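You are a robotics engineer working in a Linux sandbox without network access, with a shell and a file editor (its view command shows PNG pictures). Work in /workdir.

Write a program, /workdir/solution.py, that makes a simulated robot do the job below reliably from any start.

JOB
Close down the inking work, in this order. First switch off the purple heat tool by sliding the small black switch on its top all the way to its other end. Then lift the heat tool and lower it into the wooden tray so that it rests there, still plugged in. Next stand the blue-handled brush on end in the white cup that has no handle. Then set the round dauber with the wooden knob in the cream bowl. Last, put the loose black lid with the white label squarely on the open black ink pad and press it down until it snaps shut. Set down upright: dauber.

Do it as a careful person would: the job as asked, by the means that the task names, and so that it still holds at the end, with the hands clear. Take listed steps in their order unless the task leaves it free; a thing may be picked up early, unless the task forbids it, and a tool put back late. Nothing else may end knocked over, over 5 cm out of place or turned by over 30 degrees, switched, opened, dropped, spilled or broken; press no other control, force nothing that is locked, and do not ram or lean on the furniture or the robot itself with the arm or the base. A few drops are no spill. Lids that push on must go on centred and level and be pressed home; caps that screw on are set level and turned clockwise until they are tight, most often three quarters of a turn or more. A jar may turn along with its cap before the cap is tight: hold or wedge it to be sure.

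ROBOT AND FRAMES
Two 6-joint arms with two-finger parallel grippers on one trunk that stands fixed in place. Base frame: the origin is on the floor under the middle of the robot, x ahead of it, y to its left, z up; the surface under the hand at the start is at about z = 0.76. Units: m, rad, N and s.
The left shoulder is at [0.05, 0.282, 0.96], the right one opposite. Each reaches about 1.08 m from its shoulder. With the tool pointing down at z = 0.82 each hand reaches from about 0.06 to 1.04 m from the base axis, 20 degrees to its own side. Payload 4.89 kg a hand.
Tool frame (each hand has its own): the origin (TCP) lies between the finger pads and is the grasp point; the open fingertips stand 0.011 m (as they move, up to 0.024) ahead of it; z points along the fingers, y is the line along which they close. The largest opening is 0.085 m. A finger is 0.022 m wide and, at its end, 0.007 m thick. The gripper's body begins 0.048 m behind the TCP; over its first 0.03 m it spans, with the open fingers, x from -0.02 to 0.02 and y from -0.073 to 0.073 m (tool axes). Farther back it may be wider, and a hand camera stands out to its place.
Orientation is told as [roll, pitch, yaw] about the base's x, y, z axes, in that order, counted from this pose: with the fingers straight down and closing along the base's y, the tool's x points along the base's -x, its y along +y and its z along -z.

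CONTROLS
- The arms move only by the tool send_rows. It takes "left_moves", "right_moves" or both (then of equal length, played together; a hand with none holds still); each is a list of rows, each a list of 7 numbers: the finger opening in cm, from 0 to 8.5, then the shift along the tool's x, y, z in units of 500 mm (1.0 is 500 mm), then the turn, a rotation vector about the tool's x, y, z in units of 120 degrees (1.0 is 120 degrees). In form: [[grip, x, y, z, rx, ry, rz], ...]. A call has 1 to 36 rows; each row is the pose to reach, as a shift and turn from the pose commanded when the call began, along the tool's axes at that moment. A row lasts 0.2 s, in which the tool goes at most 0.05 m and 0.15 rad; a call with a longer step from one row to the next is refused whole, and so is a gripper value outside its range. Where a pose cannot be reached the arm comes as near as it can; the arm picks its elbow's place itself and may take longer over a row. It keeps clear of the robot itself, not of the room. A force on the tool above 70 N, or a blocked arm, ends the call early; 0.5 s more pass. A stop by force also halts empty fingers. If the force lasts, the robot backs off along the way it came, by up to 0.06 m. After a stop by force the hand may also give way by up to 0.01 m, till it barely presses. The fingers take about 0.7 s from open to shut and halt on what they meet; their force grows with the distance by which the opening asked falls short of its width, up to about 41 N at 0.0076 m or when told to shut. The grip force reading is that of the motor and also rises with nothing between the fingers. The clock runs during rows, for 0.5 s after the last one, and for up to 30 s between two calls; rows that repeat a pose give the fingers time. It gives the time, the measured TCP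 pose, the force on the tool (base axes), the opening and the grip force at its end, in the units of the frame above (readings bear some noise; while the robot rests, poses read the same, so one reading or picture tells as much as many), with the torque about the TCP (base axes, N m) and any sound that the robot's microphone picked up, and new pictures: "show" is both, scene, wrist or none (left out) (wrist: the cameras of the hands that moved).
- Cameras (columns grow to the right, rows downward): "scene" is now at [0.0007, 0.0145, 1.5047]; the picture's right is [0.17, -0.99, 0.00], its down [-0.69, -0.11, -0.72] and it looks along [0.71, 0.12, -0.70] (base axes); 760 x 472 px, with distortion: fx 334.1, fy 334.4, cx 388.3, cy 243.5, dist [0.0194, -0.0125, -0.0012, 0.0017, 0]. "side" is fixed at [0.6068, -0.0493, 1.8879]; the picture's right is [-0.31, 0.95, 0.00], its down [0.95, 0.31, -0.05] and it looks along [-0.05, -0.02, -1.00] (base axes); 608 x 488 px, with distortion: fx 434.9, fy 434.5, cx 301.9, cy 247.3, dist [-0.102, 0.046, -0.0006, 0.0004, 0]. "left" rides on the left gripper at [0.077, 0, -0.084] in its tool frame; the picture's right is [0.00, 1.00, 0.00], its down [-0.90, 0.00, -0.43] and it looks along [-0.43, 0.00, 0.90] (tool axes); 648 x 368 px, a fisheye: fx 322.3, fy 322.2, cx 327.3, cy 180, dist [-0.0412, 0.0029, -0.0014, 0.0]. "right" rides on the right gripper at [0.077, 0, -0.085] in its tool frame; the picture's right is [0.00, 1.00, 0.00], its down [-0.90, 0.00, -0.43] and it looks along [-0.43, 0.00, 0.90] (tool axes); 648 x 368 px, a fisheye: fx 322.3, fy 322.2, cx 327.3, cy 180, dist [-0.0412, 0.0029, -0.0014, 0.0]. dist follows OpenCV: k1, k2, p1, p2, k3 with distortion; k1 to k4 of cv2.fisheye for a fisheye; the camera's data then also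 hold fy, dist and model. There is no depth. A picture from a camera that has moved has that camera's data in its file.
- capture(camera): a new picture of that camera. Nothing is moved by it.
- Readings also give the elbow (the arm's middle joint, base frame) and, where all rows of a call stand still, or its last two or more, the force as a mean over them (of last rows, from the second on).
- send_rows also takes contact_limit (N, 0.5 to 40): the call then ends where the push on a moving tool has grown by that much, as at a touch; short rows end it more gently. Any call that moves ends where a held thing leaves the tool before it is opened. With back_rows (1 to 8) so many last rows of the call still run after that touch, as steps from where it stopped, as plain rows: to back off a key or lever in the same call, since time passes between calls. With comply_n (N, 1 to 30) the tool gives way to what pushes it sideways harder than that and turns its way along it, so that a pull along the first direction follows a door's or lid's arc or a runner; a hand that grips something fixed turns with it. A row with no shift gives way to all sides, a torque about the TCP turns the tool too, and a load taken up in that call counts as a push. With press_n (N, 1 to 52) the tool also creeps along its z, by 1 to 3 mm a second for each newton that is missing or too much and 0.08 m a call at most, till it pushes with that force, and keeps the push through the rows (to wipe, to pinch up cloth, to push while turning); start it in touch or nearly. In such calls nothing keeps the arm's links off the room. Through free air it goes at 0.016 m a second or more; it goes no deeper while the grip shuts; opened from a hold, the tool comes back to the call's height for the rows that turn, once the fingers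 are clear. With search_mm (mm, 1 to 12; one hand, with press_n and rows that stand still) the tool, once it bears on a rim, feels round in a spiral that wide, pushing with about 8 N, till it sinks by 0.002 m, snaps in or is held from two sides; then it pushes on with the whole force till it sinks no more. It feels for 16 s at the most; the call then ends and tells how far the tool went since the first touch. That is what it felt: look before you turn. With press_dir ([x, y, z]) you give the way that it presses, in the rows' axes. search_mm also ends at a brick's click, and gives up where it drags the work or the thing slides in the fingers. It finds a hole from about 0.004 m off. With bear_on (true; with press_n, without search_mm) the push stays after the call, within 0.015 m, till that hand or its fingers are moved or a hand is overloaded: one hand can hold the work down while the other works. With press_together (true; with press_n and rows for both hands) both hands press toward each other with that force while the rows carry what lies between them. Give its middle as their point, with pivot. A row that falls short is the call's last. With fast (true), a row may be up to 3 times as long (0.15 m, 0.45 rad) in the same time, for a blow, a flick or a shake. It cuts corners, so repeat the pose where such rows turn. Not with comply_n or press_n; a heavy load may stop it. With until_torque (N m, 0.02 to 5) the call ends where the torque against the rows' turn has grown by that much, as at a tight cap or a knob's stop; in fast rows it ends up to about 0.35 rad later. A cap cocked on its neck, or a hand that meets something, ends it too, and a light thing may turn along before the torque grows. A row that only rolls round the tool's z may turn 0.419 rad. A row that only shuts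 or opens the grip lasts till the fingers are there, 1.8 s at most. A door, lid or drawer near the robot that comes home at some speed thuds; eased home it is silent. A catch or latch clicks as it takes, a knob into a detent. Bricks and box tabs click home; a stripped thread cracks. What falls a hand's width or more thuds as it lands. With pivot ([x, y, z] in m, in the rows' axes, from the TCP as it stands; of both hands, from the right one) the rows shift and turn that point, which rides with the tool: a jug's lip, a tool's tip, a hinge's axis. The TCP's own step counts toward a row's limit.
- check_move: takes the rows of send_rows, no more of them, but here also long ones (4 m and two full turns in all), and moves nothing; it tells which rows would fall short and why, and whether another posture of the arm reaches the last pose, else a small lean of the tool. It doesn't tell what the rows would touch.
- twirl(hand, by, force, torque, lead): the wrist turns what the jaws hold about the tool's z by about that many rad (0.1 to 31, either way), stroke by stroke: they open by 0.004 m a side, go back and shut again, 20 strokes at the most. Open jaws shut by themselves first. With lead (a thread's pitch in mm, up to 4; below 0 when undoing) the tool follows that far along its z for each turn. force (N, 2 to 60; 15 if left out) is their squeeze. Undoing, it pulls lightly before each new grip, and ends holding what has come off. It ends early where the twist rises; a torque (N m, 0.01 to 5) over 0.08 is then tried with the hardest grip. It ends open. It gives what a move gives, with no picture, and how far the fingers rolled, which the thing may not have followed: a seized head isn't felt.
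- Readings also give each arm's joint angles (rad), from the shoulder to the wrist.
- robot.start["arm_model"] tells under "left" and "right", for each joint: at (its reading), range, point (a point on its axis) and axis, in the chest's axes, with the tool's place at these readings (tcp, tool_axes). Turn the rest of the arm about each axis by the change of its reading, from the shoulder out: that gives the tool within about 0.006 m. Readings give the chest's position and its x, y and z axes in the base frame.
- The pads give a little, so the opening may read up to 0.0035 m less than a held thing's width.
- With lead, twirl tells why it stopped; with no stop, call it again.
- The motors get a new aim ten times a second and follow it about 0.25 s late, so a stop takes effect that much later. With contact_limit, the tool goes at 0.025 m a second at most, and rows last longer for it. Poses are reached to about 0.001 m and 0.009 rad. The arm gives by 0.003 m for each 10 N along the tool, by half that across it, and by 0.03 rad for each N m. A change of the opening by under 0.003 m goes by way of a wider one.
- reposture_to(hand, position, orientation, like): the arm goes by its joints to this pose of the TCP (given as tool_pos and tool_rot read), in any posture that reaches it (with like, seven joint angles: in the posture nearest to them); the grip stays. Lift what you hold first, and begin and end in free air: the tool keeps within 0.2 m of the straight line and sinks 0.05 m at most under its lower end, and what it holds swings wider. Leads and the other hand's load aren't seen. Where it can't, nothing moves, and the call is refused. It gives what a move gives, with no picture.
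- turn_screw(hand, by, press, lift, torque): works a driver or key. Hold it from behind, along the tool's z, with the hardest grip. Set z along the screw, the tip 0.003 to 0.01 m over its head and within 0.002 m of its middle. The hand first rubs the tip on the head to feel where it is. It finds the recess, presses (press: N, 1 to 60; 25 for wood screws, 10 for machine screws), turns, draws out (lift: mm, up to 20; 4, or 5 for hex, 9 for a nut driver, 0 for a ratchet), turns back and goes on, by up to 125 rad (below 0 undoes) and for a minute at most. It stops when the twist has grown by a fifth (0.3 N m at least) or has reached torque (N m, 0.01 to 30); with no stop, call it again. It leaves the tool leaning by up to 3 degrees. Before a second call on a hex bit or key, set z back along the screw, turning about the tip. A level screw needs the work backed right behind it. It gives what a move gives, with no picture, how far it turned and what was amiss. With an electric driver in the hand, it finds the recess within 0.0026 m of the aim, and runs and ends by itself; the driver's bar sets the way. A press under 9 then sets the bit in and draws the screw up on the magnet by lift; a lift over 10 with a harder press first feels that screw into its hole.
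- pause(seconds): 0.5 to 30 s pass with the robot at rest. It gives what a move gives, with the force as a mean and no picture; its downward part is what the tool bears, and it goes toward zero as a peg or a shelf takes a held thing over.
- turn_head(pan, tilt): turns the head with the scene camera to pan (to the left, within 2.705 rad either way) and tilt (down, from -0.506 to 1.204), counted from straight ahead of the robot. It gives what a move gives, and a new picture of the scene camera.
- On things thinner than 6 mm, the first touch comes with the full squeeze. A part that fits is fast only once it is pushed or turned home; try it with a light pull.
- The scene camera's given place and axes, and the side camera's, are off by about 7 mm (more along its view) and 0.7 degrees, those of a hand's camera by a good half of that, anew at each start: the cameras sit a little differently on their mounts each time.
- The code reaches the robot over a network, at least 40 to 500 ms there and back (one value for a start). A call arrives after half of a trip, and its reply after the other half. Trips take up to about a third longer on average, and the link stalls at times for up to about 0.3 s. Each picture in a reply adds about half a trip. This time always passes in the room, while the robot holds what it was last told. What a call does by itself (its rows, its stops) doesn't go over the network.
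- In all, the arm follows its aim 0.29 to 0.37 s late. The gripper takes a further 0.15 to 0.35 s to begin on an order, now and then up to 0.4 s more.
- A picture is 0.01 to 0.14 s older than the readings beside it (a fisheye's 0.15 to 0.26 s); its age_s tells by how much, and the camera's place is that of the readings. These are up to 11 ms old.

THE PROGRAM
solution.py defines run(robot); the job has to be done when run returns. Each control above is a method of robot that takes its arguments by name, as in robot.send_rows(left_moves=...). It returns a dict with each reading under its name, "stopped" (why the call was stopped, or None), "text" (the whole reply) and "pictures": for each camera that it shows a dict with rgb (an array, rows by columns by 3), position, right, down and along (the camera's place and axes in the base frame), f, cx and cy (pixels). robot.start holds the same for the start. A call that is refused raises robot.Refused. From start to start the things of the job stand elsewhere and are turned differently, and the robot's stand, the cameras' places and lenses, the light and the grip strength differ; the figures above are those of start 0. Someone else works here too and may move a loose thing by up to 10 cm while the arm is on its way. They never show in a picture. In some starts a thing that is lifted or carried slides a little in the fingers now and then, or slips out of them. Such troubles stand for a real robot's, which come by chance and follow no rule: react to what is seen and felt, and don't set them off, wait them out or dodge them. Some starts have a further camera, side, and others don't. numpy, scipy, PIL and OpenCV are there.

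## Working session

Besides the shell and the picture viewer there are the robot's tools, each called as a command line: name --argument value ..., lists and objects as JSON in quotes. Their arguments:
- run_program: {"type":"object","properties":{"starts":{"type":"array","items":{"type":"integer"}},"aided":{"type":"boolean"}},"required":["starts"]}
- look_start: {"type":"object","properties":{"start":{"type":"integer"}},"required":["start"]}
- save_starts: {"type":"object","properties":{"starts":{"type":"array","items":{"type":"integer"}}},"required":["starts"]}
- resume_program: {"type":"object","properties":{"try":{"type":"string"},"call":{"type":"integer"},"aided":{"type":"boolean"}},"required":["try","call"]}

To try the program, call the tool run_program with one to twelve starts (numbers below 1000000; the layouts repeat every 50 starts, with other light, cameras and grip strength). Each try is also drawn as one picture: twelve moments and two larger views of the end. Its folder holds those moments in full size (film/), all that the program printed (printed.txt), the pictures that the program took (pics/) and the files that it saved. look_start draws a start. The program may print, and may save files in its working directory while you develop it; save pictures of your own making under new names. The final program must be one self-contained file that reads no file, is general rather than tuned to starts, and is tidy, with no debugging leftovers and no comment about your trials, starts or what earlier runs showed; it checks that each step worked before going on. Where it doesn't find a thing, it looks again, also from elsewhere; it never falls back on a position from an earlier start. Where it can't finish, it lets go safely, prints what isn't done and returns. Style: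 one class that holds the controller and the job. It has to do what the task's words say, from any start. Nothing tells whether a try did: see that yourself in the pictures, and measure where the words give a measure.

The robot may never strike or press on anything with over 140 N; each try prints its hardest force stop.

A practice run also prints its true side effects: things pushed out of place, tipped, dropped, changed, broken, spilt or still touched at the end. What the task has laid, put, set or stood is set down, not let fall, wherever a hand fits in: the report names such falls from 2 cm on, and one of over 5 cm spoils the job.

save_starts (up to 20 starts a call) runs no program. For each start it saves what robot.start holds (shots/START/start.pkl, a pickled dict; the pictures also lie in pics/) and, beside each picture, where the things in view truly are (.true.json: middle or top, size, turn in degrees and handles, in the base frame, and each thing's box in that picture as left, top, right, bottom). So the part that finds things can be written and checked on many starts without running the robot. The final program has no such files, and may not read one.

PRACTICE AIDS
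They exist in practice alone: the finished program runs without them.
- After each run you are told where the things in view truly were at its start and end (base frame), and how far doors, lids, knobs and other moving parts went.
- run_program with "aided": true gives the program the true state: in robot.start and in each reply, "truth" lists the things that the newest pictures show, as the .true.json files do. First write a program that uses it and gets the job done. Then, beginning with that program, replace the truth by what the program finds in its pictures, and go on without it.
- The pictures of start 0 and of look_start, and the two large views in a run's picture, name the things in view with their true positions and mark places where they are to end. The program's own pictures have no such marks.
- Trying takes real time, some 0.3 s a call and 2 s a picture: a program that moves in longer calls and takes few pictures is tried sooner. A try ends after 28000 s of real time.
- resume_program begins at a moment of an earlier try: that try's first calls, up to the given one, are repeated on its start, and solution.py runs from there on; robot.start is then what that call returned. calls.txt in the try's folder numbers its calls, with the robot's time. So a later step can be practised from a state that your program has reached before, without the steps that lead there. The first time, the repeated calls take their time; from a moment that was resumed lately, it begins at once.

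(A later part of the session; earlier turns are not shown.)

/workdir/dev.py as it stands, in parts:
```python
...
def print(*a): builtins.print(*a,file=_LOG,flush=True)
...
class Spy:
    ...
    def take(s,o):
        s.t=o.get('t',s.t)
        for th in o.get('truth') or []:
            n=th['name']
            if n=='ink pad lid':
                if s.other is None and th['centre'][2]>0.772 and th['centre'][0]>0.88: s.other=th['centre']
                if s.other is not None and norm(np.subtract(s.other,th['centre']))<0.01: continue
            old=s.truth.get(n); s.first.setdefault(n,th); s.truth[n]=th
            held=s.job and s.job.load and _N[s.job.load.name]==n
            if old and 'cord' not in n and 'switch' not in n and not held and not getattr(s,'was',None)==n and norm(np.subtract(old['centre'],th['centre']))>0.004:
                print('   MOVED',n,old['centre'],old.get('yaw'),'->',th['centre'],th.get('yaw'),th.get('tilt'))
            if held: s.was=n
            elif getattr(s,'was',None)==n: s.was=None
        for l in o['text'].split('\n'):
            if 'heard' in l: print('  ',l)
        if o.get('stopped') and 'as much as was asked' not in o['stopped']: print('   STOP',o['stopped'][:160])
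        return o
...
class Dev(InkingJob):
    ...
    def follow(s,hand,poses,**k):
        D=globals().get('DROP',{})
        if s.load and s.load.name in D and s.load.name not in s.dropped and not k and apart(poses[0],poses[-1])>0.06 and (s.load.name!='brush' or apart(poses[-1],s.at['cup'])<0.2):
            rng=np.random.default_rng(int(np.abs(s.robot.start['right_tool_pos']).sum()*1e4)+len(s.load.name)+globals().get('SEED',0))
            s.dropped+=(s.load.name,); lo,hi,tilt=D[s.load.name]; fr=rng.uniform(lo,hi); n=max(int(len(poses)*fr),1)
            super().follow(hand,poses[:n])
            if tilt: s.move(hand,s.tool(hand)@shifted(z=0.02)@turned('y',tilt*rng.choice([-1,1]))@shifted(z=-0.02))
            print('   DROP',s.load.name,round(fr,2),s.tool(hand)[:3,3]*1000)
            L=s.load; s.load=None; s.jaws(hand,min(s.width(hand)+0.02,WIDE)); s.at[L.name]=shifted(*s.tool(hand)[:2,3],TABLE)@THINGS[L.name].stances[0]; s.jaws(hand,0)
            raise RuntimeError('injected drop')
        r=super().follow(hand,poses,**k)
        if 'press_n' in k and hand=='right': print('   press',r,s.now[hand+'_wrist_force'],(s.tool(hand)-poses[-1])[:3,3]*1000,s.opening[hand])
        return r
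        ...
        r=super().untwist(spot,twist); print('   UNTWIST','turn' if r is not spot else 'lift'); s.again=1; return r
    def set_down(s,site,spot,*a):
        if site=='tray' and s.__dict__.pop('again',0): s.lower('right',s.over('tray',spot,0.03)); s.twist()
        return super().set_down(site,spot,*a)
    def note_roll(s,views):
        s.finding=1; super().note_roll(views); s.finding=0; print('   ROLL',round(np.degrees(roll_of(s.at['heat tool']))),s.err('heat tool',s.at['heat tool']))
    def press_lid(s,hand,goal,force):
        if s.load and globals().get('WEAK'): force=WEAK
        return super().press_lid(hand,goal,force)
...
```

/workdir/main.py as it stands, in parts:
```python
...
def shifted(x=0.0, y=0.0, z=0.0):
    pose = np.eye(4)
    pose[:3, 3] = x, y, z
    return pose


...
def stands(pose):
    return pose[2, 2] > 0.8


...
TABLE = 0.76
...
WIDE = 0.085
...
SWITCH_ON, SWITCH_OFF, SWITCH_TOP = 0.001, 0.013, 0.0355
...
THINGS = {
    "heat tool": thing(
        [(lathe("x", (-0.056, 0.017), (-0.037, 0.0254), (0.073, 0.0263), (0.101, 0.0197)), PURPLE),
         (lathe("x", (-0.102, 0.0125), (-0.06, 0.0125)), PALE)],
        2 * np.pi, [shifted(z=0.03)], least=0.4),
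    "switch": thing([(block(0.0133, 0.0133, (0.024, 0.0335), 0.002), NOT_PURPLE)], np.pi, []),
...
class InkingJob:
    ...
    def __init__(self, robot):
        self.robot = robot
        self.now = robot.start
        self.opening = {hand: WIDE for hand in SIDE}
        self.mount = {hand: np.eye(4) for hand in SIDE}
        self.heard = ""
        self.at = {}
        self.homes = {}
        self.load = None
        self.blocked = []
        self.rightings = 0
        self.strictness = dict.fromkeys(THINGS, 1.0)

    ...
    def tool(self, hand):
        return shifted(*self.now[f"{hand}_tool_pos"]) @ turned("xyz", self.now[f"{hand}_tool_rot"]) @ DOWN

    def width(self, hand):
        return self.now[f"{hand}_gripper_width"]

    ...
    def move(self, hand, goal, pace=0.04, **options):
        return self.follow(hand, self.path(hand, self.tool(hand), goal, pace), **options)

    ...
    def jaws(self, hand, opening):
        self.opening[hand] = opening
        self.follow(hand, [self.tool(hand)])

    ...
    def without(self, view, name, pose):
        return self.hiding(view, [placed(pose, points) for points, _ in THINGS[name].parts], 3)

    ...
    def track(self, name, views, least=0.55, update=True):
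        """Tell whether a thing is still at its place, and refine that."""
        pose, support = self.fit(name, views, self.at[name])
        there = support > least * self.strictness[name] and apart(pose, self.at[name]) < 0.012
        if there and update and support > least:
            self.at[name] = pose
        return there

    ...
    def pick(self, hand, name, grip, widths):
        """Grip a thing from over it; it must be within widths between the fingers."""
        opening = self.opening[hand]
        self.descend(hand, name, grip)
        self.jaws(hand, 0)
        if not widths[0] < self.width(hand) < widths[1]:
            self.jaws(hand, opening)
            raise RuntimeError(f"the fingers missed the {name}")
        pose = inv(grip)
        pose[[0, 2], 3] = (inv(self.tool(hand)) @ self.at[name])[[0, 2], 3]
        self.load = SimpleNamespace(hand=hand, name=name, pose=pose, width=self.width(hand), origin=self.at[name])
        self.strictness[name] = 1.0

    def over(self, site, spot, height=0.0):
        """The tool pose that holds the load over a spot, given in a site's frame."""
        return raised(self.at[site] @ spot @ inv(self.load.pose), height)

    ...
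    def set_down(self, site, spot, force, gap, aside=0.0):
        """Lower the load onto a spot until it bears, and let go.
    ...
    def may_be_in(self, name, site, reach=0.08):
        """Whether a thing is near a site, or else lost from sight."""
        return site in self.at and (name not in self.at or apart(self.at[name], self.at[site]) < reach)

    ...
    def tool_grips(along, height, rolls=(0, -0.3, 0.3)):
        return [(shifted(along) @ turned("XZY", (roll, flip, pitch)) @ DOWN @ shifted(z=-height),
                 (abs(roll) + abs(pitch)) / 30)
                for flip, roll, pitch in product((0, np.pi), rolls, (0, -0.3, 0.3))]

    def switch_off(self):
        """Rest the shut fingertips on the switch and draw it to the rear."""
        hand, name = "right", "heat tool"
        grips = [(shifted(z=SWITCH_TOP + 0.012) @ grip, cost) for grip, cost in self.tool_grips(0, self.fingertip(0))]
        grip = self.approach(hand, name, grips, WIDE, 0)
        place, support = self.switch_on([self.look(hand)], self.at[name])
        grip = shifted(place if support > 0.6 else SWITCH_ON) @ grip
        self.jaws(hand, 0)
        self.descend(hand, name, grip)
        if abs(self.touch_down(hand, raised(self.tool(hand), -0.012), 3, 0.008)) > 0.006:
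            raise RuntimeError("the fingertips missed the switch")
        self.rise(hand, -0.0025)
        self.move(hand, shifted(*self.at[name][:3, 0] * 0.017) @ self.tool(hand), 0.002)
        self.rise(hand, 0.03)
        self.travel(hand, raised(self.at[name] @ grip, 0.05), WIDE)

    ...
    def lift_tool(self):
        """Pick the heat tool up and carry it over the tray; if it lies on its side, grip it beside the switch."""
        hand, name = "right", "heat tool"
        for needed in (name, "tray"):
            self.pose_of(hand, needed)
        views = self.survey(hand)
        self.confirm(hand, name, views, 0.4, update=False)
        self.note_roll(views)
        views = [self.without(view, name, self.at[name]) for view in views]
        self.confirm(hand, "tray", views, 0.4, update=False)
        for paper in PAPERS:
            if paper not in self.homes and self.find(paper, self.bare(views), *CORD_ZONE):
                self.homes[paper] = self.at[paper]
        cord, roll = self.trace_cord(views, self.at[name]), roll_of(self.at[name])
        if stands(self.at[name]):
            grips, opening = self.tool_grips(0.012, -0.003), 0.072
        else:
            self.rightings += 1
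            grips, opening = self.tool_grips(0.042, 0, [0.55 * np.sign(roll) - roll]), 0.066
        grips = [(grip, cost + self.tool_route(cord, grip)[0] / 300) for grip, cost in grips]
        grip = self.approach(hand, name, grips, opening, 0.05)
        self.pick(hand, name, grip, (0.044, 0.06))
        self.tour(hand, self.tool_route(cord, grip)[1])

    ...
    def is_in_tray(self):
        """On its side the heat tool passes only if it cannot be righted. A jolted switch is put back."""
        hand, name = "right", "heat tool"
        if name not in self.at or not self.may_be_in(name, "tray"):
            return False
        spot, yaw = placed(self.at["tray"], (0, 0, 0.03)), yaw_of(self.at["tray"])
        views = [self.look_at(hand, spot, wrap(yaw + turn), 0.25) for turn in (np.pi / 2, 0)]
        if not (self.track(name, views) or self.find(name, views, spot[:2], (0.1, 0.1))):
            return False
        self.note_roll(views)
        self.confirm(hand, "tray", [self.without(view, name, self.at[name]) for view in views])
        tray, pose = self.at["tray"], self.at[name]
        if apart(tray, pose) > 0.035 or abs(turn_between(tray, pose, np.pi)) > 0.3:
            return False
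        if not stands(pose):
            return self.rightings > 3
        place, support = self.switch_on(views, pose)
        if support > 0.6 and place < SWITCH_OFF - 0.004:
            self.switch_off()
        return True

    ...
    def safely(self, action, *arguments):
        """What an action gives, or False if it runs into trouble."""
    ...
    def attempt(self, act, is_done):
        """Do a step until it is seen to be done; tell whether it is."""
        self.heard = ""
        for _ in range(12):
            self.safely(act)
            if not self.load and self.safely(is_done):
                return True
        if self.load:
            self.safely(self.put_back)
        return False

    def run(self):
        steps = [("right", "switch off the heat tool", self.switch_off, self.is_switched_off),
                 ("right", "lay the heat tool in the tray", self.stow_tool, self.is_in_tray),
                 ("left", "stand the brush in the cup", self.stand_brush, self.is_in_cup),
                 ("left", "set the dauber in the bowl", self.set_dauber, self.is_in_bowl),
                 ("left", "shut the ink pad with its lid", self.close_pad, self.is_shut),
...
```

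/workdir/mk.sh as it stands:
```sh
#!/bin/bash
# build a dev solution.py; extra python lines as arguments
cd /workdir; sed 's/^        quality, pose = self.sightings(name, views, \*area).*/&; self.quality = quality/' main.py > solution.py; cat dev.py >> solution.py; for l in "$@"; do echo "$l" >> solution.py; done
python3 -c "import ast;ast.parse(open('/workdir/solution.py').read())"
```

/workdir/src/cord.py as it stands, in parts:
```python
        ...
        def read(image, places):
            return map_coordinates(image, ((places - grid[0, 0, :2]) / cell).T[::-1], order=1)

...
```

```bash
cd /workdir && python - <<'E'
s=open('dev.py').read()
if 'SWITCH NOW' not in s:
    s=s.replace("""            if held: s.was=n
""","""            if old and 'switch' in n and old.get('now')!=th.get('now'): print('   SWITCH NOW',n,'c',s.calls,old.get('now'),'->',th.get('now'))
            if held: s.was=n
""")
    open('dev.py','w').write(s)
E
./mk.sh "STOP_AT='stand_brush'"; grep -n "switch" -A12 shots/0/pics/*right*.true.json 2>/dev/null | head -40; ls shots | head -3
```

```text
1:{"time_s": 0.0, "things": [{"name": "heat tool switch", "centre": [0.791, -0.259, 0.82], "moves": "slides", "axis": [-0.89, 0.46, 0.0], "now": 0.012, "shut_open": [0.0, 0.012], "box": [285, 261, 297, 273]}, {"name": "heat tool", "centre": [0.79, -0.258, 0.788], "size": [0.204, 0.052, 0.056], "yaw": -27.0, "tilt": 0, "foot_top_z": [0.76, 0.816], "box": [259, 204, 327, 300]}, {"name": "tray for finished cards", "centre": [0.563, -0.105, 0.772], "size": [0.2, 0.14, 0.025], "yaw": -90.0, "tilt": 0, "foot_top_z": [0.76, 0.785], "box": [323, 70, 469, 169]}, {"name": "wash brush", "centre": [0.419, 0.015, 0.765], "size": [0.175, 0.019, 0.011], "yaw": 71.0, "tilt": 1, "foot_top_z": [0.759, 0.772], "box":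 [419, 0, 518, 59]}, {"name": "rinsing cup", "centre": [0.606, 0.071, 0.8], "size": [0.072, 0.07, 0.08], "yaw": -78.0, "tilt": 0, "foot_top_z": [0.76, 0.84], "box": [473, 129, 532, 191]}, {"name": "ink dauber", "centre": [0.81, 0.241, 0.814], "size": [0.034, 0.034, 0.07], "yaw": -90.0, "tilt": 0, "foot_top_z": [0.779, 0.849], "box": [529, 240, 559, 276]}, {"name": "dye bowl", "centre": [0.48, 0.185, 0.782], "size": [0.104, 0.101, 0.043], "yaw": -96.0, "tilt": 0, "foot_top_z": [0.76, 0.803], "box": [532, 49, 591, 124]}, {"name": "black ink pad", "centre": [0.81, 0.241, 0.771], "size": [0.092, 0.069, 0.017], "yaw": -74.0, "tilt": 0, "foot_top_z": [0.762, 0.779], "box": [516, 225, 554, 263]}, {"name": "square acrylic block", "centre": [0.702, 0.228, 0.77], "size": [0.102, 0.102, 0.01], "yaw": -77.0, "tilt": 0, "foot_top_z": [0.765, 0.775], "box": [523, 171, 569, 230]}, {"name": "long lettering stamp", "centre": [0.702, 0.228, 0.764], "size": [0.088, 0.015, 0.003], "yaw": 103.0, "tilt": 180, "foot_top_z": [0.762, 0.765], "box": [528, 191, 562, 208]}, {"name": "white tag", "centre": [0.69, -0.21, 0.76], "size": [0.1, 0.055, 0.0], "yaw": -96.0, "tilt": 0, "foot_top_z": [0.76, 0.76], "box": [289, 176, 353, 211]}, {"name": "kraft backing card", "centre": [0.685, -0.35, 0.76], "size": [0.1, 0.07, 0.0], "yaw": -86.0, "tilt": 0, "foot_top_z": [0.76, 0.761], "box": [205, 170, 268, 211]}, {"name": "heat tool cord", "centre": [0.665, -0.392, 0.766], "corners": [[0.893, -0.312, 0.774], [0.498, -0.278, 0.763], [0.492, -0.46, 0.763], [0.842, -0.417, 0.792]], "top_z": 0.805, "box": [154, 42, 293, 291]}, {"name": "pink ledger card", "centre": [0.766, 0.433, 0.763], "size": [0.166, 0.103, 0.0], "yaw": -82.0, "tilt": 0, "foot_top_z": [0.763, 0.763], "box": [567, 196, 619, 246]}, {"name": "ink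 pad lid", "centre": [0.72, 0.01, 0.766], "size": [0.092, 0.069, 0.013], "yaw": -90.0, "tilt": 0, "foot_top_z": [0.76, 0.773], "box": [421, 192, 477, 231]}]}
0
1
10
```

run_program --starts '[43,40,38]' --aided true

```text
start 43: the program ran to its end; ended at 262 s after 131 calls; force stops 0; side effects: none; picture: runs/051_start43/film.png
truly, at the start (base frame, m): heat tool switch middle [0.819, -0.263, 0.82], slid to 0.012 (shut 0.0, open 0.012); heat tool middle [0.82, -0.264, 0.788], turned 131.0 degrees; tray for finished cards middle [0.511, -0.171, 0.772], turned -21.0 degrees; wash brush middle [0.501, 0.04, 0.765], turned 2.0 degrees; rinsing cup middle [0.629, 0.136, 0.8], turned -152.0 degrees; ink dauber middle [0.86, 0.191, 0.814], turned -90.0 degrees; dye bowl middle [0.586, 0.418, 0.782], turned -80.0 degrees; black ink pad middle [0.86, 0.191, 0.771], turned -74.0 degrees; heat tool cord middle [0.6, -0.375, 0.769]; white tag middle [0.74, -0.26, 0.76], turned -96.0 degrees; ink pad lid middle [0.77, -0.04, 0.766], turned -90.0 degrees
truly, at the end (base frame, m): heat tool switch middle [0.515, -0.17, 0.827], slid to 0.0 (shut 0.0, open 0.012); heat tool middle [0.502, -0.168, 0.795], turned -20.0 degrees; tray for finished cards middle [0.51, -0.171, 0.772], turned -21.0 degrees; wash brush middle [0.501, 0.04, 0.765], turned 2.0 degrees; rinsing cup middle [0.629, 0.136, 0.8], turned -152.0 degrees; ink dauber middle [0.86, 0.191, 0.814], turned -90.0 degrees; dye bowl middle [0.586, 0.418, 0.782], turned -80.0 degrees; black ink pad middle [0.86, 0.191, 0.771], turned -74.0 degrees; white tag middle [0.739, -0.26, 0.76], turned -96.0 degrees; heat tool cord middle [0.603, -0.435, 0.766]; kraft backing card middle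 [0.735, -0.4, 0.76], turned -86.0 degrees; ink pad lid middle [0.77, -0.04, 0.766], turned -90.0 degrees; heat tool plug middle [0.895, -0.473, 0.835], turned 180.0 degrees
truly, parts that move: heat tool switch slides from 0 (shut) to 12 (open) mm: 12 at the start, -0 to 12 on the way, 0 at the end

start 40: the program ran to its end; ended at 455 s after 224 calls; force stops 0; side effects: none; picture: runs/051_start40/film.png
truly, at the start (base frame, m): heat tool switch middle [0.799, -0.3, 0.82], slid to 0.012 (shut 0.0, open 0.012); heat tool middle [0.8, -0.299, 0.788], turned -116.0 degrees; tray for finished cards middle [0.489, -0.123, 0.772], turned 114.0 degrees; wash brush middle [0.422, 0.189, 0.765], turned 101.0 degrees; rinsing cup middle [0.6, 0.05, 0.8], turned -90.0 degrees; ink dauber middle [0.81, 0.191, 0.814], turned -90.0 degrees; dye bowl middle [0.498, 0.376, 0.782], turned 35.0 degrees; black ink pad middle [0.81, 0.191, 0.771], turned -74.0 degrees; white tag middle [0.69, -0.26, 0.76], turned -96.0 degrees; kraft backing card middle [0.685, -0.4, 0.76], turned -86.0 degrees; ink pad lid middle [0.72, -0.04, 0.766], turned -90.0 degrees; square acrylic block middle [0.702, 0.178, 0.77], turned -77.0 degrees; long lettering stamp middle [0.702, 0.178, 0.764], turned 103.0 degrees; heat tool cord middle [0.591, -0.458, 0.765]; heat tool plug middle [0.845, -0.473, 0.835], turned 180.0 degrees; wooden stamp middle [0.9, -0.145, 0.772], turned -10.0 degrees
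truly, at the end (base frame, m): heat tool switch middle [0.491, -0.124, 0.828], slid to 0.0 (shut 0.0, open 0.012); heat tool middle [0.486, -0.112, 0.796], turned -66.0 degrees; tray for finished cards middle [0.489, -0.122, 0.772], turned 114.0 degrees; wash brush middle [0.422, 0.189, 0.765], turned 101.0 degrees; rinsing cup middle [0.6, 0.05, 0.8], turned -90.0 degrees; ink dauber middle [0.81, 0.191, 0.814], turned -90.0 degrees; dye bowl middle [0.498, 0.376, 0.782], turned 35.0 degrees; black ink pad middle [0.81, 0.191, 0.771], turned -74.0 degrees; white tag middle [0.69, -0.26, 0.76], turned -96.0 degrees; kraft backing card middle [0.684, -0.401, 0.76], turned -87.0 degrees; heat tool cord middle [0.545, -0.428, 0.765]; heat tool plug middle [0.845, -0.473, 0.835], turned 180.0 degrees; ink pad lid middle [0.72, -0.04, 0.766], turned -90.0 degrees; wooden stamp middle [0.9, -0.145, 0.772], turned -10.0 degrees
truly, parts that move: heat tool switch slides from 0 (shut) to 12 (open) mm: 12 at the start, -0 to 12 on the way, 0 at the end

start 38: the program ran to its end; ended at 246 s after 126 calls; force stops 0; side effects: none; picture: runs/051_start38/film.png
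truly, at the start (base frame, m): heat tool switch middle [0.811, -0.221, 0.82], slid to 0.012 (shut 0.0, open 0.012); heat tool middle [0.812, -0.221, 0.788], turned 178.0 degrees; tray for finished cards middle [0.571, -0.195, 0.773], turned -4.0 degrees; wash brush middle [0.435, 0.057, 0.765], turned 112.0 degrees; rinsing cup middle [0.577, -0.059, 0.8], turned -171.0 degrees; ink dauber middle [0.809, 0.191, 0.814], turned -90.0 degrees; dye bowl middle [0.531, 0.302, 0.782], turned 125.0 degrees; black ink pad middle [0.809, 0.191, 0.771], turned -74.0 degrees; square acrylic block middle [0.702, 0.179, 0.77], turned -77.0 degrees; long lettering stamp middle [0.702, 0.179, 0.764], turned 103.0 degrees; ink pad lid middle [0.72, -0.04, 0.766], turned -90.0 degrees; pink ledger card middle [0.765, 0.383, 0.763], turned -82.0 degrees; small monogram stamp middle [0.878, 0.151, 0.764], turned -106.0 degrees; heat tool cord middle [0.583, -0.415, 0.765]; grey pear stamp middle [0.89, 0.105, 0.765], turned -90.0 degrees
truly, at the end (base frame, m): heat tool switch middle [0.569, -0.192, 0.828], slid to 0.0 (shut 0.0, open 0.012); heat tool middle [0.582, -0.192, 0.796], turned 178.0 degrees; tray for finished cards middle [0.571, -0.195, 0.773], turned -4.0 degrees; wash brush middle [0.435, 0.057, 0.765], turned 112.0 degrees; rinsing cup middle [0.577, -0.059, 0.8], turned -171.0 degrees; ink dauber middle [0.809, 0.191, 0.814], turned -90.0 degrees; dye bowl middle [0.531, 0.302, 0.782], turned 125.0 degrees; black ink pad middle [0.809, 0.191, 0.771], turned -74.0 degrees; white tag middle [0.69, -0.26, 0.76], turned -96.0 degrees; kraft backing card middle [0.685, -0.4, 0.76], turned -86.0 degrees; heat tool cord middle [0.513, -0.433, 0.766]; heat tool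 plug middle [0.845, -0.473, 0.835], turned 180.0 degrees; ink pad lid middle [0.72, -0.04, 0.766], turned -90.0 degrees; wooden stamp middle [0.9, -0.145, 0.772], turned -10.0 degrees
truly, parts that move: heat tool switch slides from 0 (shut) to 12 (open) mm: 12 at the start, -0 to 12 on the way, 0 at the end
```

```bash
cd /workdir && cp main.py solution.py; for s in 43 40 38; do echo == $s; sed -n '/STEP switch_off/,$p' runs/051_start$s/log.txt | cut -c1-200; done
```

```text
== 43
STEP switch_off call 40 t 79.4
   12 c43 switch_off-approach track heat tool True 0.87 err [-1.3  0.4  0. ] -0.4 tilt 0
   13 c45 safely-switch_off best switch 1.0 
   switch at -0.1 0.012
   14 c49 switch_off-descend track heat tool True 0.96 err [-0.7  0.2  0. ] -0.2 tilt 0
   15 c52 switch_off-descend track heat tool True 0.95 err [ 0.6 -1.4  0. ] -0.5 tilt 0
   touch -0.7 True
   SWITCH NOW heat tool switch c 58 0.012 -> -0.0
   heard: click
   16 c62 safely-is_switched_off track heat tool True 0.84 err [-1.2 -0.3  0. ] -0.5 tilt 0
   16 c62 safely-is_switched_off best switch 1.0 
   switch at 12.3 -0.0
RESULT switch_off True
STEP stow_tool call 62 t 123.9
   20 c74 lift_tool-survey track heat tool True 0.84 err [-1.2 -0.7  0. ] -0.7 tilt 0
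   ROLL 0 err [-1.2 -0.3  0. ] -0.5 tilt 0
   20 c74 lift_tool-survey track tray True 0.87 err [-1.1 -0.8 -1. ] 0.4 tilt 0
   20 c74 lift_tool-survey find card True 1.0 err [-1.1  0.6  0. ] -0.1 tilt 0
   20 c74 lift_tool-survey find tag True 0.96 err [-1.6 -0.1  0. ] -0.3 tilt 0
   cord [119. 199. 159. 159. 199. 268.]
   21 c77 lift_tool-approach track heat tool True 0.82 err [-1.4 -0.   0. ] -0.5 tilt 0
   22 c80 pick-descend track heat tool True 0.67 err [-0.9 -0.3  0. ] -0.4 tilt 0
   23 c83 pick-descend track heat tool True 0.45 err [-0.6 -0.4  0. ] -0.2 tilt 0
   24 c92 stow_tool-bring load heat tool  err [ 1.3 -0.4  1.4] 0.3 tilt 4 w 50.2
   24 c92 stow_tool-bring track tray True 0.93 err [-0.6 -0.2 -1. ] 0.4 tilt 0
   TWIST -0.007 spin 2.53
   25 c113 set_down-set_down load heat tool  err [ 0.4 -0.5  1.1] -0.3 tilt 4 w 50.2
   25 c113 set_down-set_down track tray True 1.0 err [-0.6  0.1 -1. ] 0.2 tilt 0
   touch 3.6 True
   27 c124 is_in_tray-look_at track heat tool True 0.72 err [-1.2  0.4 -1.6] 0.0 tilt 5
   ROLL 0 err [-1.2  0.4 -1.6] 0.0 tilt 5
   27 c124 is_in_tray-look_at track tray True 0.93 err [-0.3 -0.1 -1. ] 0.4 tilt 0
   27 c124 is_in_tray-look_at best switch 0.94 
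   switch at 13.6 0.0
RESULT stow_tool True
STEP stand_brush call 125 t 251.7
END heat tool switch moved 318 turned 0 [0.515, -0.17, 0.827] None 0.0
END heat tool moved 332 turned 29 [0.502, -0.168, 0.795] 5 
cpu 17 t 261.7 pics 30
== 40
STEP switch_off call 40 t 82.5
   12 c43 switch_off-approach track heat tool True 0.66 err [-1.  -0.9  0. ] -0.0 tilt 0
   13 c45 safely-switch_off best switch 1.0 
   switch at 0.7 0.012
   14 c49 switch_off-descend track heat tool True 0.8 err [0.8 1.6 0. ] -0.6 tilt 0
   15 c52 switch_off-descend track heat tool True 0.55 err [1.3 1.7 0. ] -0.5 tilt 0
   touch 0.7 True
   SWITCH NOW heat tool switch c 56 0.012 -> -0.0
   heard: click
   16 c60 safely-is_switched_off track heat tool True 0.66 err [-1.2 -1.8  0. ] -0.0 tilt 0
   16 c60 safely-is_switched_off best switch 1.0 
   switch at 11.7 -0.0
RESULT switch_off True
STEP stow_tool call 60 t 126.9
   20 c72 lift_tool-survey track heat tool True 0.8 err [-1.9  1.6  0. ] -0.3 tilt 0
   ROLL 0 err [-1.2 -1.8  0. ] -0.0 tilt 0
   20 c72 lift_tool-survey track tray True 0.94 err [-1.3 -0.9  0.5] 0.3 tilt 0
   20 c72 lift_tool-survey find card True 0.95 err [-0.4  2.5  0. ] 0.4 tilt 0
   20 c72 lift_tool-survey find tag True 0.77 err [-0.3  0.6  0. ] -0.1 tilt 0
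   cord [-127. -133. -173. -190. -225. -271.]
   21 c75 lift_tool-approach track heat tool True 0.64 err [-1.8 -3.1  0. ] 0.1 tilt 0
   22 c78 pick-descend track heat tool False 0.37 err [-0.6  2.4  0. ] 1.0 tilt 0
   25 c88 find_near-look_at find heat tool True 0.67 err [-1.2  0.4  0. ] -0.0 tilt 0
Trouble: the heat tool was not seen at its place.
   29 c100 lift_tool-survey track heat tool True 0.8 err [-2.   1.5  0. ] -0.4 tilt 0
   ROLL 0 err [-1.2  0.4  0. ] -0.0 tilt 0
   29 c100 lift_tool-survey track tray True 0.94 err [-1.3 -1.   0.5] 0.3 tilt 0
   cord [-116. -133. -168. -191. -231. -265.]
   30 c103 lift_tool-approach track heat tool True 0.6 err [-1.7 -3.1  0. ] 0.1 tilt 0
   31 c106 pick-descend track heat tool True 0.39 err [1.5 1.2 0. ] -0.6 tilt 0
   32 c109 pick-descend track heat tool True 0.45 err [4.3 3.  0. ] -1.9 tilt 0
   33 c115 stow_tool-bring load heat tool  err [ 1.1 -2.4 -0.4] 0.3 tilt 0 w 50.7
   33 c115 stow_tool-bring track tray False 0.48 err [-3.4  2.3  0.5] 2.8 tilt 0
   touch 0.2 True
   36 c128 find_near-look_at find tray True 0.81 err [-0.3  0.5  0.5] 0.2 tilt 0
Trouble: the tray was not seen at its place.
   40 c140 lift_tool-survey track heat tool True 0.78 err [-1.9  2.5  0. ] -0.2 tilt 0
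   ROLL 0 err [-2.7 -3.1  0. ] 0.1 tilt 0
   40 c140 lift_tool-survey track tray True 0.96 err [-1.3 -0.5  0.5] 0.3 tilt 0
   cord [-127. -139. -179. -185. -213. -259.]
   41 c143 lift_tool-approach track heat tool True 0.55 err [-1.8 -2.7  0. ] 0.4 tilt 0
   42 c146 pick-descend track heat tool False 0.36 err [-2.4 -4.7  0. ] 1.1 tilt 0
   45 c156 find_near-look_at find heat tool True 0.66 err [-1.9 -0.2  0. ] 0.2 tilt 0
Trouble: the heat tool was not seen at its place.
   49 c168 lift_tool-survey track heat tool True 0.81 err [-1.8  2.4  0. ] -0.2 tilt 0
   ROLL 0 err [-1.9 -0.2  0. ] 0.2 tilt 0
   49 c168 lift_tool-survey track tray True 0.97 err [-1.2 -1.1  0.5] 0.3 tilt 0
   cord [-116. -133. -167. -190. -225. -259.]
   50 c171 lift_tool-approach track heat tool True 0.55 err [-1.7 -2.2  0. ] 0.4 tilt 0
   51 c174 pick-descend track heat tool True 0.39 err [1.9 2.2 0. ] -0.5 tilt 0
   52 c177 pick-descend track heat tool True 0.5 err [4.1 2.7 0. ] -1.7 tilt 0
   53 c185 stow_tool-bring load heat tool  err [ 1.3 -2.7  0.1] 0.4 tilt 0 w 50.4
   53 c185 stow_tool-bring track tray True 0.51 err [0.9 1.4 0.5] 0.5 tilt 0
   TWIST 0.008 spin 1.66
   54 c206 set_down-set_down load heat tool  err [ 1.3 -3.2  0.4] 0.5 tilt 0 w 50.4
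   54 c206 set_down-set_down track tray True 0.35 err [1.3 3.  0.5] 0.3 tilt 0
   touch 1.7 True
   56 c217 is_in_tray-look_at track heat tool True 0.7 err [ 1.3 -0.6 -1. ] 0.4 tilt 1
   ROLL 0 err [ 1.3 -0.6 -1. ] 0.4 tilt 1
   56 c217 is_in_tray-look_at track tray True 0.75 err [0.3 0.1 0.5] -0.1 tilt 0
   56 c217 is_in_tray-look_at best switch 0.88 
   switch at 11.0 0.0
RESULT stow_tool True
STEP stand_brush call 218 t 444.4
END heat tool switch moved 355 turned 0 [0.491, -0.124, 0.828] None 0.0
END heat tool moved 366 turned 50 [0.486, -0.112, 0.796] 1 
cpu 22 t 454.7 pics 59
== 38
STEP switch_off call 40 t 79.4
   12 c43 switch_off-approach track heat tool True 0.77 err [-0.7  1.3  0. ] -0.3 tilt 0
   13 c45 safely-switch_off best switch 1.0 
   switch at 0.7 0.012
   14 c49 switch_off-descend track heat tool True 0.93 err [1.5 0.9 0. ] -0.6 tilt 0
   15 c52 switch_off-descend track heat tool True 0.88 err [1.4 1.1 0. ] -0.4 tilt 0
   touch -0.1 True
   SWITCH NOW heat tool switch c 56 0.012 -> -0.0
   heard: click
   16 c60 safely-is_switched_off track heat tool True 0.75 err [-1.1  1.2  0. ] -0.1 tilt 0
   16 c60 safely-is_switched_off best switch 1.0 
   switch at 12.3 -0.0
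RESULT switch_off True
STEP stow_tool call 60 t 122.8
   20 c72 lift_tool-survey track heat tool True 0.8 err [-0.5  1.7  0. ] -0.5 tilt 0
   ROLL 0 err [-1.1  1.2  0. ] -0.1 tilt 0
   20 c72 lift_tool-survey track tray True 0.96 err [-0.5  0.6 -1.4] 0.2 tilt 0
   20 c72 lift_tool-survey find card True 0.96 err [-0.5  2.7  0. ] 0.2 tilt 0
   20 c72 lift_tool-survey find tag True 0.95 err [-0.2  1.2  0. ] -0.1 tilt 0
   cord [201. 270. 224. 189.  98. 184.]
   21 c75 lift_tool-approach track heat tool True 0.76 err [-0.6  1.   0. ] -0.2 tilt 0
   22 c78 pick-descend track heat tool True 0.55 err [0.2 1.3 0. ] -0.2 tilt 0
   23 c81 pick-descend track heat tool True 0.67 err [ 2.7 -0.2  0. ] -1.2 tilt 0
   24 c88 stow_tool-bring load heat tool  err [ 0.6 -0.4  1.7] 0.0 tilt 7 w 50.0
   24 c88 stow_tool-bring track tray True 0.75 err [ 1.6  1.3 -1.4] 1.1 tilt 0
   TWIST -0.011 spin -0.23
   25 c109 set_down-set_down load heat tool  err [0.5 0.2 2. ] 0.0 tilt 7 w 50.0
   25 c109 set_down-set_down track tray True 0.74 err [ 1.   1.  -1.4] 0.8 tilt 0
   touch 4.6 True
   27 c119 is_in_tray-look_at track heat tool True 0.75 err [ 1.5  1.3 -2.1] -0.7 tilt 1
   ROLL 0 err [ 1.5  1.4 -2.1] -0.7 tilt 1
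   27 c119 is_in_tray-look_at track tray True 0.96 err [ 0.2  0.9 -1.4] 0.4 tilt 0
   27 c119 is_in_tray-look_at best switch 1.0 
   switch at 15.9 0.0
RESULT stow_tool True
STEP stand_brush call 120 t 235.2
END heat tool switch moved 244 turned 0 [0.569, -0.192, 0.828] None 0.0
END heat tool moved 232 turned 0 [0.582, -0.192, 0.796] 1 
cpu 16 t 245.3 pics 30
```

```bash
cd /workdir && cat > solution.py <<'E'
def run(robot):
    for cam in ("right",):
        r=robot.capture(camera=cam)
        for t in r["truth"]:
            if t["name"] in ("heat tool switch","heat tool"): print({k:v for k,v in t.items() if k in("name","centre","now","yaw","tilt")})
    print(r["text"][:200] if False else "")
E
```

```text
(no output)
```

resume_program --try "050_start43" --call 91 --aided true

```text
start 43: the program ran to its end; ended at 184 s after 1 calls; force stops 0; side effects: heat tool was dropped, not set down; heat tool was let fall 7 cm into its place; picture: runs/052_start43/film.png
truly, at the start (base frame, m): heat tool switch middle [0.819, -0.263, 0.82], slid to 0.012 (shut 0.0, open 0.012); heat tool middle [0.82, -0.264, 0.788], turned 131.0 degrees; tray for finished cards middle [0.511, -0.171, 0.772], turned -21.0 degrees; wash brush middle [0.501, 0.04, 0.765], turned 2.0 degrees; rinsing cup middle [0.629, 0.136, 0.8], turned -152.0 degrees; ink dauber middle [0.86, 0.191, 0.814], turned -90.0 degrees; dye bowl middle [0.586, 0.418, 0.782], turned -80.0 degrees; black ink pad middle [0.86, 0.191, 0.771], turned -74.0 degrees; heat tool cord middle [0.6, -0.375, 0.769]; white tag middle [0.74, -0.26, 0.76], turned -96.0 degrees; ink pad lid middle [0.77, -0.04, 0.766], turned -90.0 degrees
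truly, at the end (base frame, m): heat tool switch middle [0.822, -0.255, 0.82], slid to 0.0007 (shut 0.0, open 0.012); heat tool middle [0.831, -0.264, 0.788], turned 133.0 degrees; tray for finished cards middle [0.511, -0.171, 0.772], turned -21.0 degrees; wash brush middle [0.501, 0.04, 0.765], turned 2.0 degrees; rinsing cup middle [0.629, 0.136, 0.8], turned -152.0 degrees; ink dauber middle [0.86, 0.191, 0.814], turned -90.0 degrees; dye bowl middle [0.586, 0.418, 0.782], turned -80.0 degrees; black ink pad middle [0.86, 0.191, 0.771], turned -74.0 degrees; heat tool cord middle [0.602, -0.376, 0.769]; white tag middle [0.739, -0.26, 0.76], turned -96.0 degrees; kraft backing card middle [0.735, -0.4, 0.76], turned -86.0 degrees; ink pad lid middle [0.77, -0.04, 0.766], turned -90.0 degrees
truly, parts that move: heat tool switch slides from 0 (shut) to 12 (open) mm: 12 at the start, -0 to 12 on the way, 0.7 at the end
{'name': 'heat tool switch', 'centre': [0.822, -0.255, 0.82], 'now': 0.0007}
{'name': 'heat tool', 'centre': [0.831, -0.264, 0.788], 'yaw': 133.0, 'tilt': 0}
```

resume_program --try "050_start43" --call 138 --aided true

```text
start 43: the program ran to its end; ended at 281 s after 1 calls; force stops 0; side effects: heat tool is still touched; picture: runs/053_start43/film.png
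truly, at the start (base frame, m): heat tool switch middle [0.819, -0.263, 0.82], slid to 0.012 (shut 0.0, open 0.012); heat tool middle [0.82, -0.264, 0.788], turned 131.0 degrees; tray for finished cards middle [0.511, -0.171, 0.772], turned -21.0 degrees; wash brush middle [0.501, 0.04, 0.765], turned 2.0 degrees; rinsing cup middle [0.629, 0.136, 0.8], turned -152.0 degrees; ink dauber middle [0.86, 0.191, 0.814], turned -90.0 degrees; dye bowl middle [0.586, 0.418, 0.782], turned -80.0 degrees; black ink pad middle [0.86, 0.191, 0.771], turned -74.0 degrees; heat tool cord middle [0.6, -0.375, 0.769]; white tag middle [0.74, -0.26, 0.76], turned -96.0 degrees; ink pad lid middle [0.77, -0.04, 0.766], turned -90.0 degrees
truly, at the end (base frame, m): heat tool switch middle [0.551, -0.189, 0.893], slid to 0.0007 (shut 0.0, open 0.012); heat tool middle [0.54, -0.183, 0.861], turned -21.0 degrees; tray for finished cards middle [0.511, -0.171, 0.772], turned -21.0 degrees; wash brush middle [0.501, 0.04, 0.765], turned 2.0 degrees; rinsing cup middle [0.629, 0.136, 0.8], turned -152.0 degrees; ink dauber middle [0.86, 0.191, 0.814], turned -90.0 degrees; dye bowl middle [0.586, 0.418, 0.782], turned -80.0 degrees; black ink pad middle [0.86, 0.191, 0.771], turned -74.0 degrees; white tag middle [0.739, -0.26, 0.76], turned -96.0 degrees; heat tool cord middle [0.608, -0.436, 0.773]; ink pad lid middle [0.77, -0.04, 0.766], turned -90.0 degrees; kraft backing card middle [0.735, -0.4, 0.76], turned -86.0 degrees; long acrylic block middle [0.92, -0.05, 0.765], turned -6.0 degrees; wooden stamp middle [0.95, -0.145, 0.772], turned -10.0 degrees; square acrylic block middle [0.752, 0.178, 0.77], turned -77.0 degrees; long lettering stamp middle [0.752, 0.178, 0.764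], turned 103.0 degrees
truly, parts that move: heat tool switch slides from 0 (shut) to 12 (open) mm: 12 at the start, 0.7 to 12 on the way, 0.7 at the end
{'name': 'heat tool switch', 'centre': [0.551, -0.189, 0.893], 'now': 0.0007}
{'name': 'heat tool', 'centre': [0.54, -0.183, 0.861], 'yaw': -21.0, 'tilt': 3}
```

resume_program --try "050_start43" --call 87 --aided true

```text
start 43: the program ran to its end; ended at 176 s after 1 calls; force stops 0; side effects: heat tool is still touched; picture: runs/054_start43/film.png
truly, at the start (base frame, m): heat tool switch middle [0.819, -0.263, 0.82], slid to 0.012 (shut 0.0, open 0.012); heat tool middle [0.82, -0.264, 0.788], turned 131.0 degrees; tray for finished cards middle [0.511, -0.171, 0.772], turned -21.0 degrees; wash brush middle [0.501, 0.04, 0.765], turned 2.0 degrees; rinsing cup middle [0.629, 0.136, 0.8], turned -152.0 degrees; ink dauber middle [0.86, 0.191, 0.814], turned -90.0 degrees; dye bowl middle [0.586, 0.418, 0.782], turned -80.0 degrees; black ink pad middle [0.86, 0.191, 0.771], turned -74.0 degrees; heat tool cord middle [0.6, -0.375, 0.769]; white tag middle [0.74, -0.26, 0.76], turned -96.0 degrees; ink pad lid middle [0.77, -0.04, 0.766], turned -90.0 degrees
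truly, at the end (base frame, m): heat tool switch middle [0.81, -0.254, 0.82], slid to 0.0 (shut 0.0, open 0.012); heat tool middle [0.819, -0.264, 0.788], turned 131.0 degrees; tray for finished cards middle [0.511, -0.171, 0.772], turned -21.0 degrees; wash brush middle [0.501, 0.04, 0.765], turned 2.0 degrees; rinsing cup middle [0.629, 0.136, 0.8], turned -152.0 degrees; ink dauber middle [0.86, 0.191, 0.814], turned -90.0 degrees; dye bowl middle [0.586, 0.418, 0.782], turned -80.0 degrees; black ink pad middle [0.86, 0.191, 0.771], turned -74.0 degrees; white tag middle [0.739, -0.26, 0.76], turned -96.0 degrees; kraft backing card middle [0.735, -0.4, 0.76], turned -86.0 degrees; wooden stamp middle [0.95, -0.145, 0.772], turned -10.0 degrees; paste pot lid middle [1.02, -0.235, 0.788], turned -90.0 degrees; pot of paper paste middle [1.02, -0.235, 0.773], turned -90.0 degrees; ink pad lid middle [0.77, -0.04, 0.766], turned -90.0 degrees; heat tool plug middle [0.895, -0.473, 0.835], turned 180.0 degrees; long acrylic block middle [0.92, -0.05, 0.765], turned -6.0 degrees
truly, parts that move: heat tool switch slides from 0 (shut) to 12 (open) mm: 12 at the start, -0 to 12 on the way, 0 at the end
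{'name': 'heat tool switch', 'centre': [0.81, -0.254, 0.82], 'now': 0.0}
{'name': 'heat tool', 'centre': [0.819, -0.264, 0.788], 'yaw': 131.0, 'tilt': 0}
```

```bash
cd /workdir && cp main.py solution.py
```

```text
(no output)
```

```bash
cd /workdir && grep -n -i "fallen\|fell\|dropped" main_v*.py | head -30; echo; grep -l "slipped" runs/*/printed.txt runs/*/log.txt 2>/dev/null | while read f; do echo $f $(grep -h slipped $f | sort | uniq -c | tr '\n' ' '); done; echo; grep -h "DROP" runs/*/log.txt | head -80
```

```text
main_v1.py:221:                raise RuntimeError(f"the {hand} arm fell short")
main_v2.py:225:                raise RuntimeError(f"the {hand} arm fell short")
main_v3.py:239:                raise RuntimeError(f"the {hand} arm fell short")
main_v4.py:243:                raise RuntimeError(f"the {hand} arm fell short")
main_v5.py:244:                raise RuntimeError(f"the {hand} arm fell short")
main_v6.py:251:                raise RuntimeError(f"the {hand} arm fell short")
main_v7.py:252:                raise RuntimeError(f"the {hand} arm fell short")
main_v8.py:252:                raise RuntimeError(f"the {hand} arm fell short")
main_v9.py:254:                raise RuntimeError(f"the {hand} arm fell short")

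runs/049_start38/printed.txt 1 Trouble: the heat tool slipped out of the fingers.
runs/050_start40/printed.txt 1 Trouble: the heat tool slipped out of the fingers.
runs/050_start43/printed.txt 1 Trouble: the heat tool slipped out of the fingers.
runs/011_start10/log.txt 2 Trouble: the brush slipped out of the fingers. 1 Trouble: the heat tool slipped out of the fingers.
runs/011_start6/log.txt 2 Trouble: the lid slipped out of the fingers.
runs/011_start8/log.txt 1 Trouble: the brush slipped out of the fingers. 2 Trouble: the lid slipped out of the fingers.
runs/012_start10/log.txt 1 Trouble: the lid slipped out of the fingers.
runs/012_start6/log.txt 1 Trouble: the heat tool slipped out of the fingers.
runs/016_start18/log.txt 1 Trouble: the heat tool slipped out of the fingers.
runs/018_start19/log.txt 1 Trouble: the brush slipped out of the fingers. 1 Trouble: the heat tool slipped out of the fingers.
runs/018_start26/log.txt 1 Trouble: the brush slipped out of the fingers. 1 Trouble: the dauber slipped out of the fingers.
runs/023_start51/log.txt 1 Trouble: the brush slipped out of the fingers.
runs/026_start67/log.txt 1 Trouble: the lid slipped out of the fingers.
runs/031_start206/log.txt 1 Trouble: the lid slipped out of the fingers.
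runs/031_start210/log.txt 2 Trouble: the brush slipped out of the fingers. 1 Trouble: the heat tool slipped out of the fingers.
runs/032_start219/log.txt 1 Trouble: the brush slipped out of the fingers.
runs/040_start224/log.txt 1 Trouble: the lid slipped out of the fingers.
runs/040_start227/log.txt 1 Trouble: the brush slipped out of the fingers.
runs/048_start31/log.txt 1 Trouble: the dauber slipped out of the fingers.
runs/048_start80/log.txt 1 Trouble: the lid slipped out of the fingers.

   DROP dauber 0.64 [611.2 205.  853.4]
   DROP dauber 0.89 [632.  445.6 860. ]
   DROP dauber 0.82 [587.8 423.  857.4]
   DROP dauber 0.27 [785.8 186.7 842.4]
   DROP dauber 0.8 [636.3 346.8 856.4]
   DROP dauber 0.77 [585.4 376.9 855.5]
   DROP dauber 0.64 [611.4 204.1 852.9]
   DROP lid 0.41 [763.9  99.8 835.7]
   DROP dauber 0.89 [630.9 445.2 860.7]
   DROP lid 0.69 [835.4 113.9 877.5]
   DROP dauber 0.27 [786.4 186.8 843.2]
   DROP dauber 0.8 [637.  347.2 857. ]
   DROP lid 0.67 [786.4  93.8 838.9]
   DROP dauber 0.77 [584.6 376.2 857.4]
   DROP dauber 0.89 [635.4 437.  862.6]
   DROP dauber 0.33 [737.8 234.1 844.4]
   DROP dauber 0.8 [635.2 347.4 858.6]
   DROP dauber 0.77 [584.6 376.8 857.3]
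   DROP dauber 1.0 [474.  415.1 862.3]
   DROP dauber 0.26 [712.5 187.3 843.7]
   DROP dauber 0.89 [631.1 446.4 858. ]
   DROP brush 0.31 [613.   10.8 875.5]
   DROP brush 0.12 [662.7 129.  871.9]
   DROP brush 0.25 [402.7 263.2 875.2]
   DROP brush 0.85 [540.   21.9 942.8]
   DROP brush 0.76 [468.5 -87.4 937.2]
   DROP brush 0.4 [597.1 127.5 891.6]
   DROP brush 0.4 [597.2 127.  891.6]
   DROP brush 0.89 [461.  118.8 954.3]
   DROP brush 0.49 [504.4   2.1 899.8]
   DROP brush 0.5 [488.6 184.1 898.9]
   DROP brush 0.27 [570.6  57.2 872.7]
   DROP lid 0.6 [779.4  81.  839.5]
   DROP brush 0.37 [570.4 -23.3 885. ]
   DROP lid 0.34 [803.2 -22.5 847. ]
   DROP brush 0.41 [558.2 200.8 894.3]
   DROP lid 0.91 [868.5 161.1 844.4]
   DROP brush 0.42 [575.8 274.4 886.3]
   DROP lid 0.85 [810.6 141.6 841.6]
   DROP brush 0.5 [488.8 183.2 899.5]
   DROP lid 0.52 [720.8  60.7 838. ]
   DROP lid 0.91 [867.  161.2 840.3]
   DROP lid 0.85 [809.6 142.7 841.3]
   DROP lid 0.18 [680.7 -17.9 832.8]
   DROP lid 0.91 [868.3 158.4 842.8]
   DROP lid 0.18 [679.  -19.7 832.4]
   DROP lid 0.74 [847.8 122.  842.1]
   DROP heat tool 0.48 [ 731.4 -218.6  927.2]
   DROP heat tool 0.17 [ 895.2 -294.7  886. ]
   DROP heat tool 0.41 [ 806.1 -224.8  926.2]
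   DROP heat tool 0.54 [ 721.4 -272.7  926.7]
   DROP heat tool 0.54 [ 721.5 -272.9  926.9]
   DROP heat tool 0.37 [ 710.4 -313.4  926.3]
   DROP heat tool 0.83 [ 628.3 -190.   925.9]
   DROP heat tool 0.74 [ 663.5 -285.8  927.6]
   DROP heat tool 0.69 [ 675.1 -170.4  926.7]
   DROP heat tool 0.72 [ 592.2 -175.8  926.7]
   DROP heat tool 0.32 [ 792.5 -300.   927.4]
   DROP heat tool 0.71 [ 729.7 -169.5  926.6]
   DROP heat tool 0.89 [ 607.3 -203.5  926.7]
   DROP heat tool 0.39 [ 795.  -291.1  927.1]
   DROP heat tool 0.29 [ 790.3 -291.3  926.5]
   DROP heat tool 0.79 [ 649.5 -160.4  926.2]
```

```bash
cd /workdir && python - <<'E'
s=open('main.py').read()
def rep(a,b):
    global s
    assert s.count(a)==1,(s.count(a),a)
    s=s.replace(a,b)
rep("""        self.load = None
        self.blocked = []
""","""        self.load = None
        self.fallen = False
        self.blocked = []
""")
rep("""                self.load = None
                raise RuntimeError(f"the {name} slipped""","""                self.load, self.fallen = None, True
                raise RuntimeError(f"the {name} slipped""")
rep("""        self.strictness[name] = 1.0
""","""        self.strictness[name], self.fallen = 1.0, False
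""")
rep("""        grip = shifted(place if support > 0.6 else SWITCH_ON) @ grip
""","""        place = place if support > 0.6 else SWITCH_ON
        grip, stroke = shifted(place) @ grip, np.clip(SWITCH_OFF + 0.008 - place, 0.006, 0.017)
""")
rep("shifted(*self.at[name][:3, 0] * 0.017)","shifted(*self.at[name][:3, 0] * stroke)")
rep('''        """Pick the heat tool up and carry it over the tray; if it lies on its side, grip it beside the switch."""
''','''        """Pick the heat tool up and carry it over the tray; if it lies on its side, grip it beside the switch.

        A fall can jolt the switch by less than the camera can tell, so it is then slid home again.
        """
''')
rep("""        if stands(self.at[name]):
            grips, opening = self.tool_grips(0.012""","""        if stands(self.at[name]):
            if self.fallen:
                self.switch_off()
            grips, opening = self.tool_grips(0.012""")
rep("""        if support > 0.6 and place < SWITCH_OFF - 0.004:
""","""        if self.rightings or (support > 0.6 and place < SWITCH_OFF - 0.004):
""")
rep('''        """Do a step until it is seen to be done; tell whether it is."""
        self.heard = ""
        for _ in range(12):
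            self.safely(act)
            if not self.load and self.safely(is_done):
                return True
        if self.load:
            self.safely(self.put_back)
        return False
''','''        """Do a step until it is seen to be done; tell whether it is.

        A thing that has fallen into its place is taken up again and set down, if it can be.
        """
        self.heard, self.fallen, passes = "", False, 0
        for _ in range(14):
            self.safely(act)
            done = not self.load and self.safely(is_done)
            passes += done
            if done and (not self.fallen or passes > 3):
                break
        if self.load:
            self.safely(self.put_back)
        return done
''')
rep('''        """Tell whether a thing is still at its place, and refine that."""
''','''        """Tell whether a thing is still at its place, and refine that."""
        if name == "brush" and self.may_be_in(name, "cup", 0.05):
            views = [self.without(view, "cup", self.at["cup"]) for view in views]
''')
open('main.py','w').write(s)

s=open('dev.py').read()
rep("""            raise RuntimeError('injected drop')
""","""            s.fallen=True
            raise RuntimeError('injected drop')
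""")
rep("""    def set_down(s,site,spot,*a):
""","""    def set_down(s,site,spot,*a):
        D=globals().get('DROPIN',{}); L=s.load
        if L.name in D and L.name not in s.dropped:
            hand=L.hand; s.dropped+=(L.name,); s.move(hand,s.over(site,spot,D[L.name])); print('   DROPIN',L.name)
            s.load=None; s.jaws(hand,min(s.width(hand)+0.02,WIDE)); s.at[L.name]=shifted(*s.tool(hand)[:2,3],TABLE)@THINGS[L.name].stances[0]; s.fallen=True
            raise RuntimeError('injected drop')
""")
open('dev.py','w').write(s)
E
./mk.sh "DROPIN={'heat tool':0.06,'brush':0.085,'dauber':0.06}" "STOP_AT='close_pad'"
```

```text
(no output)
```

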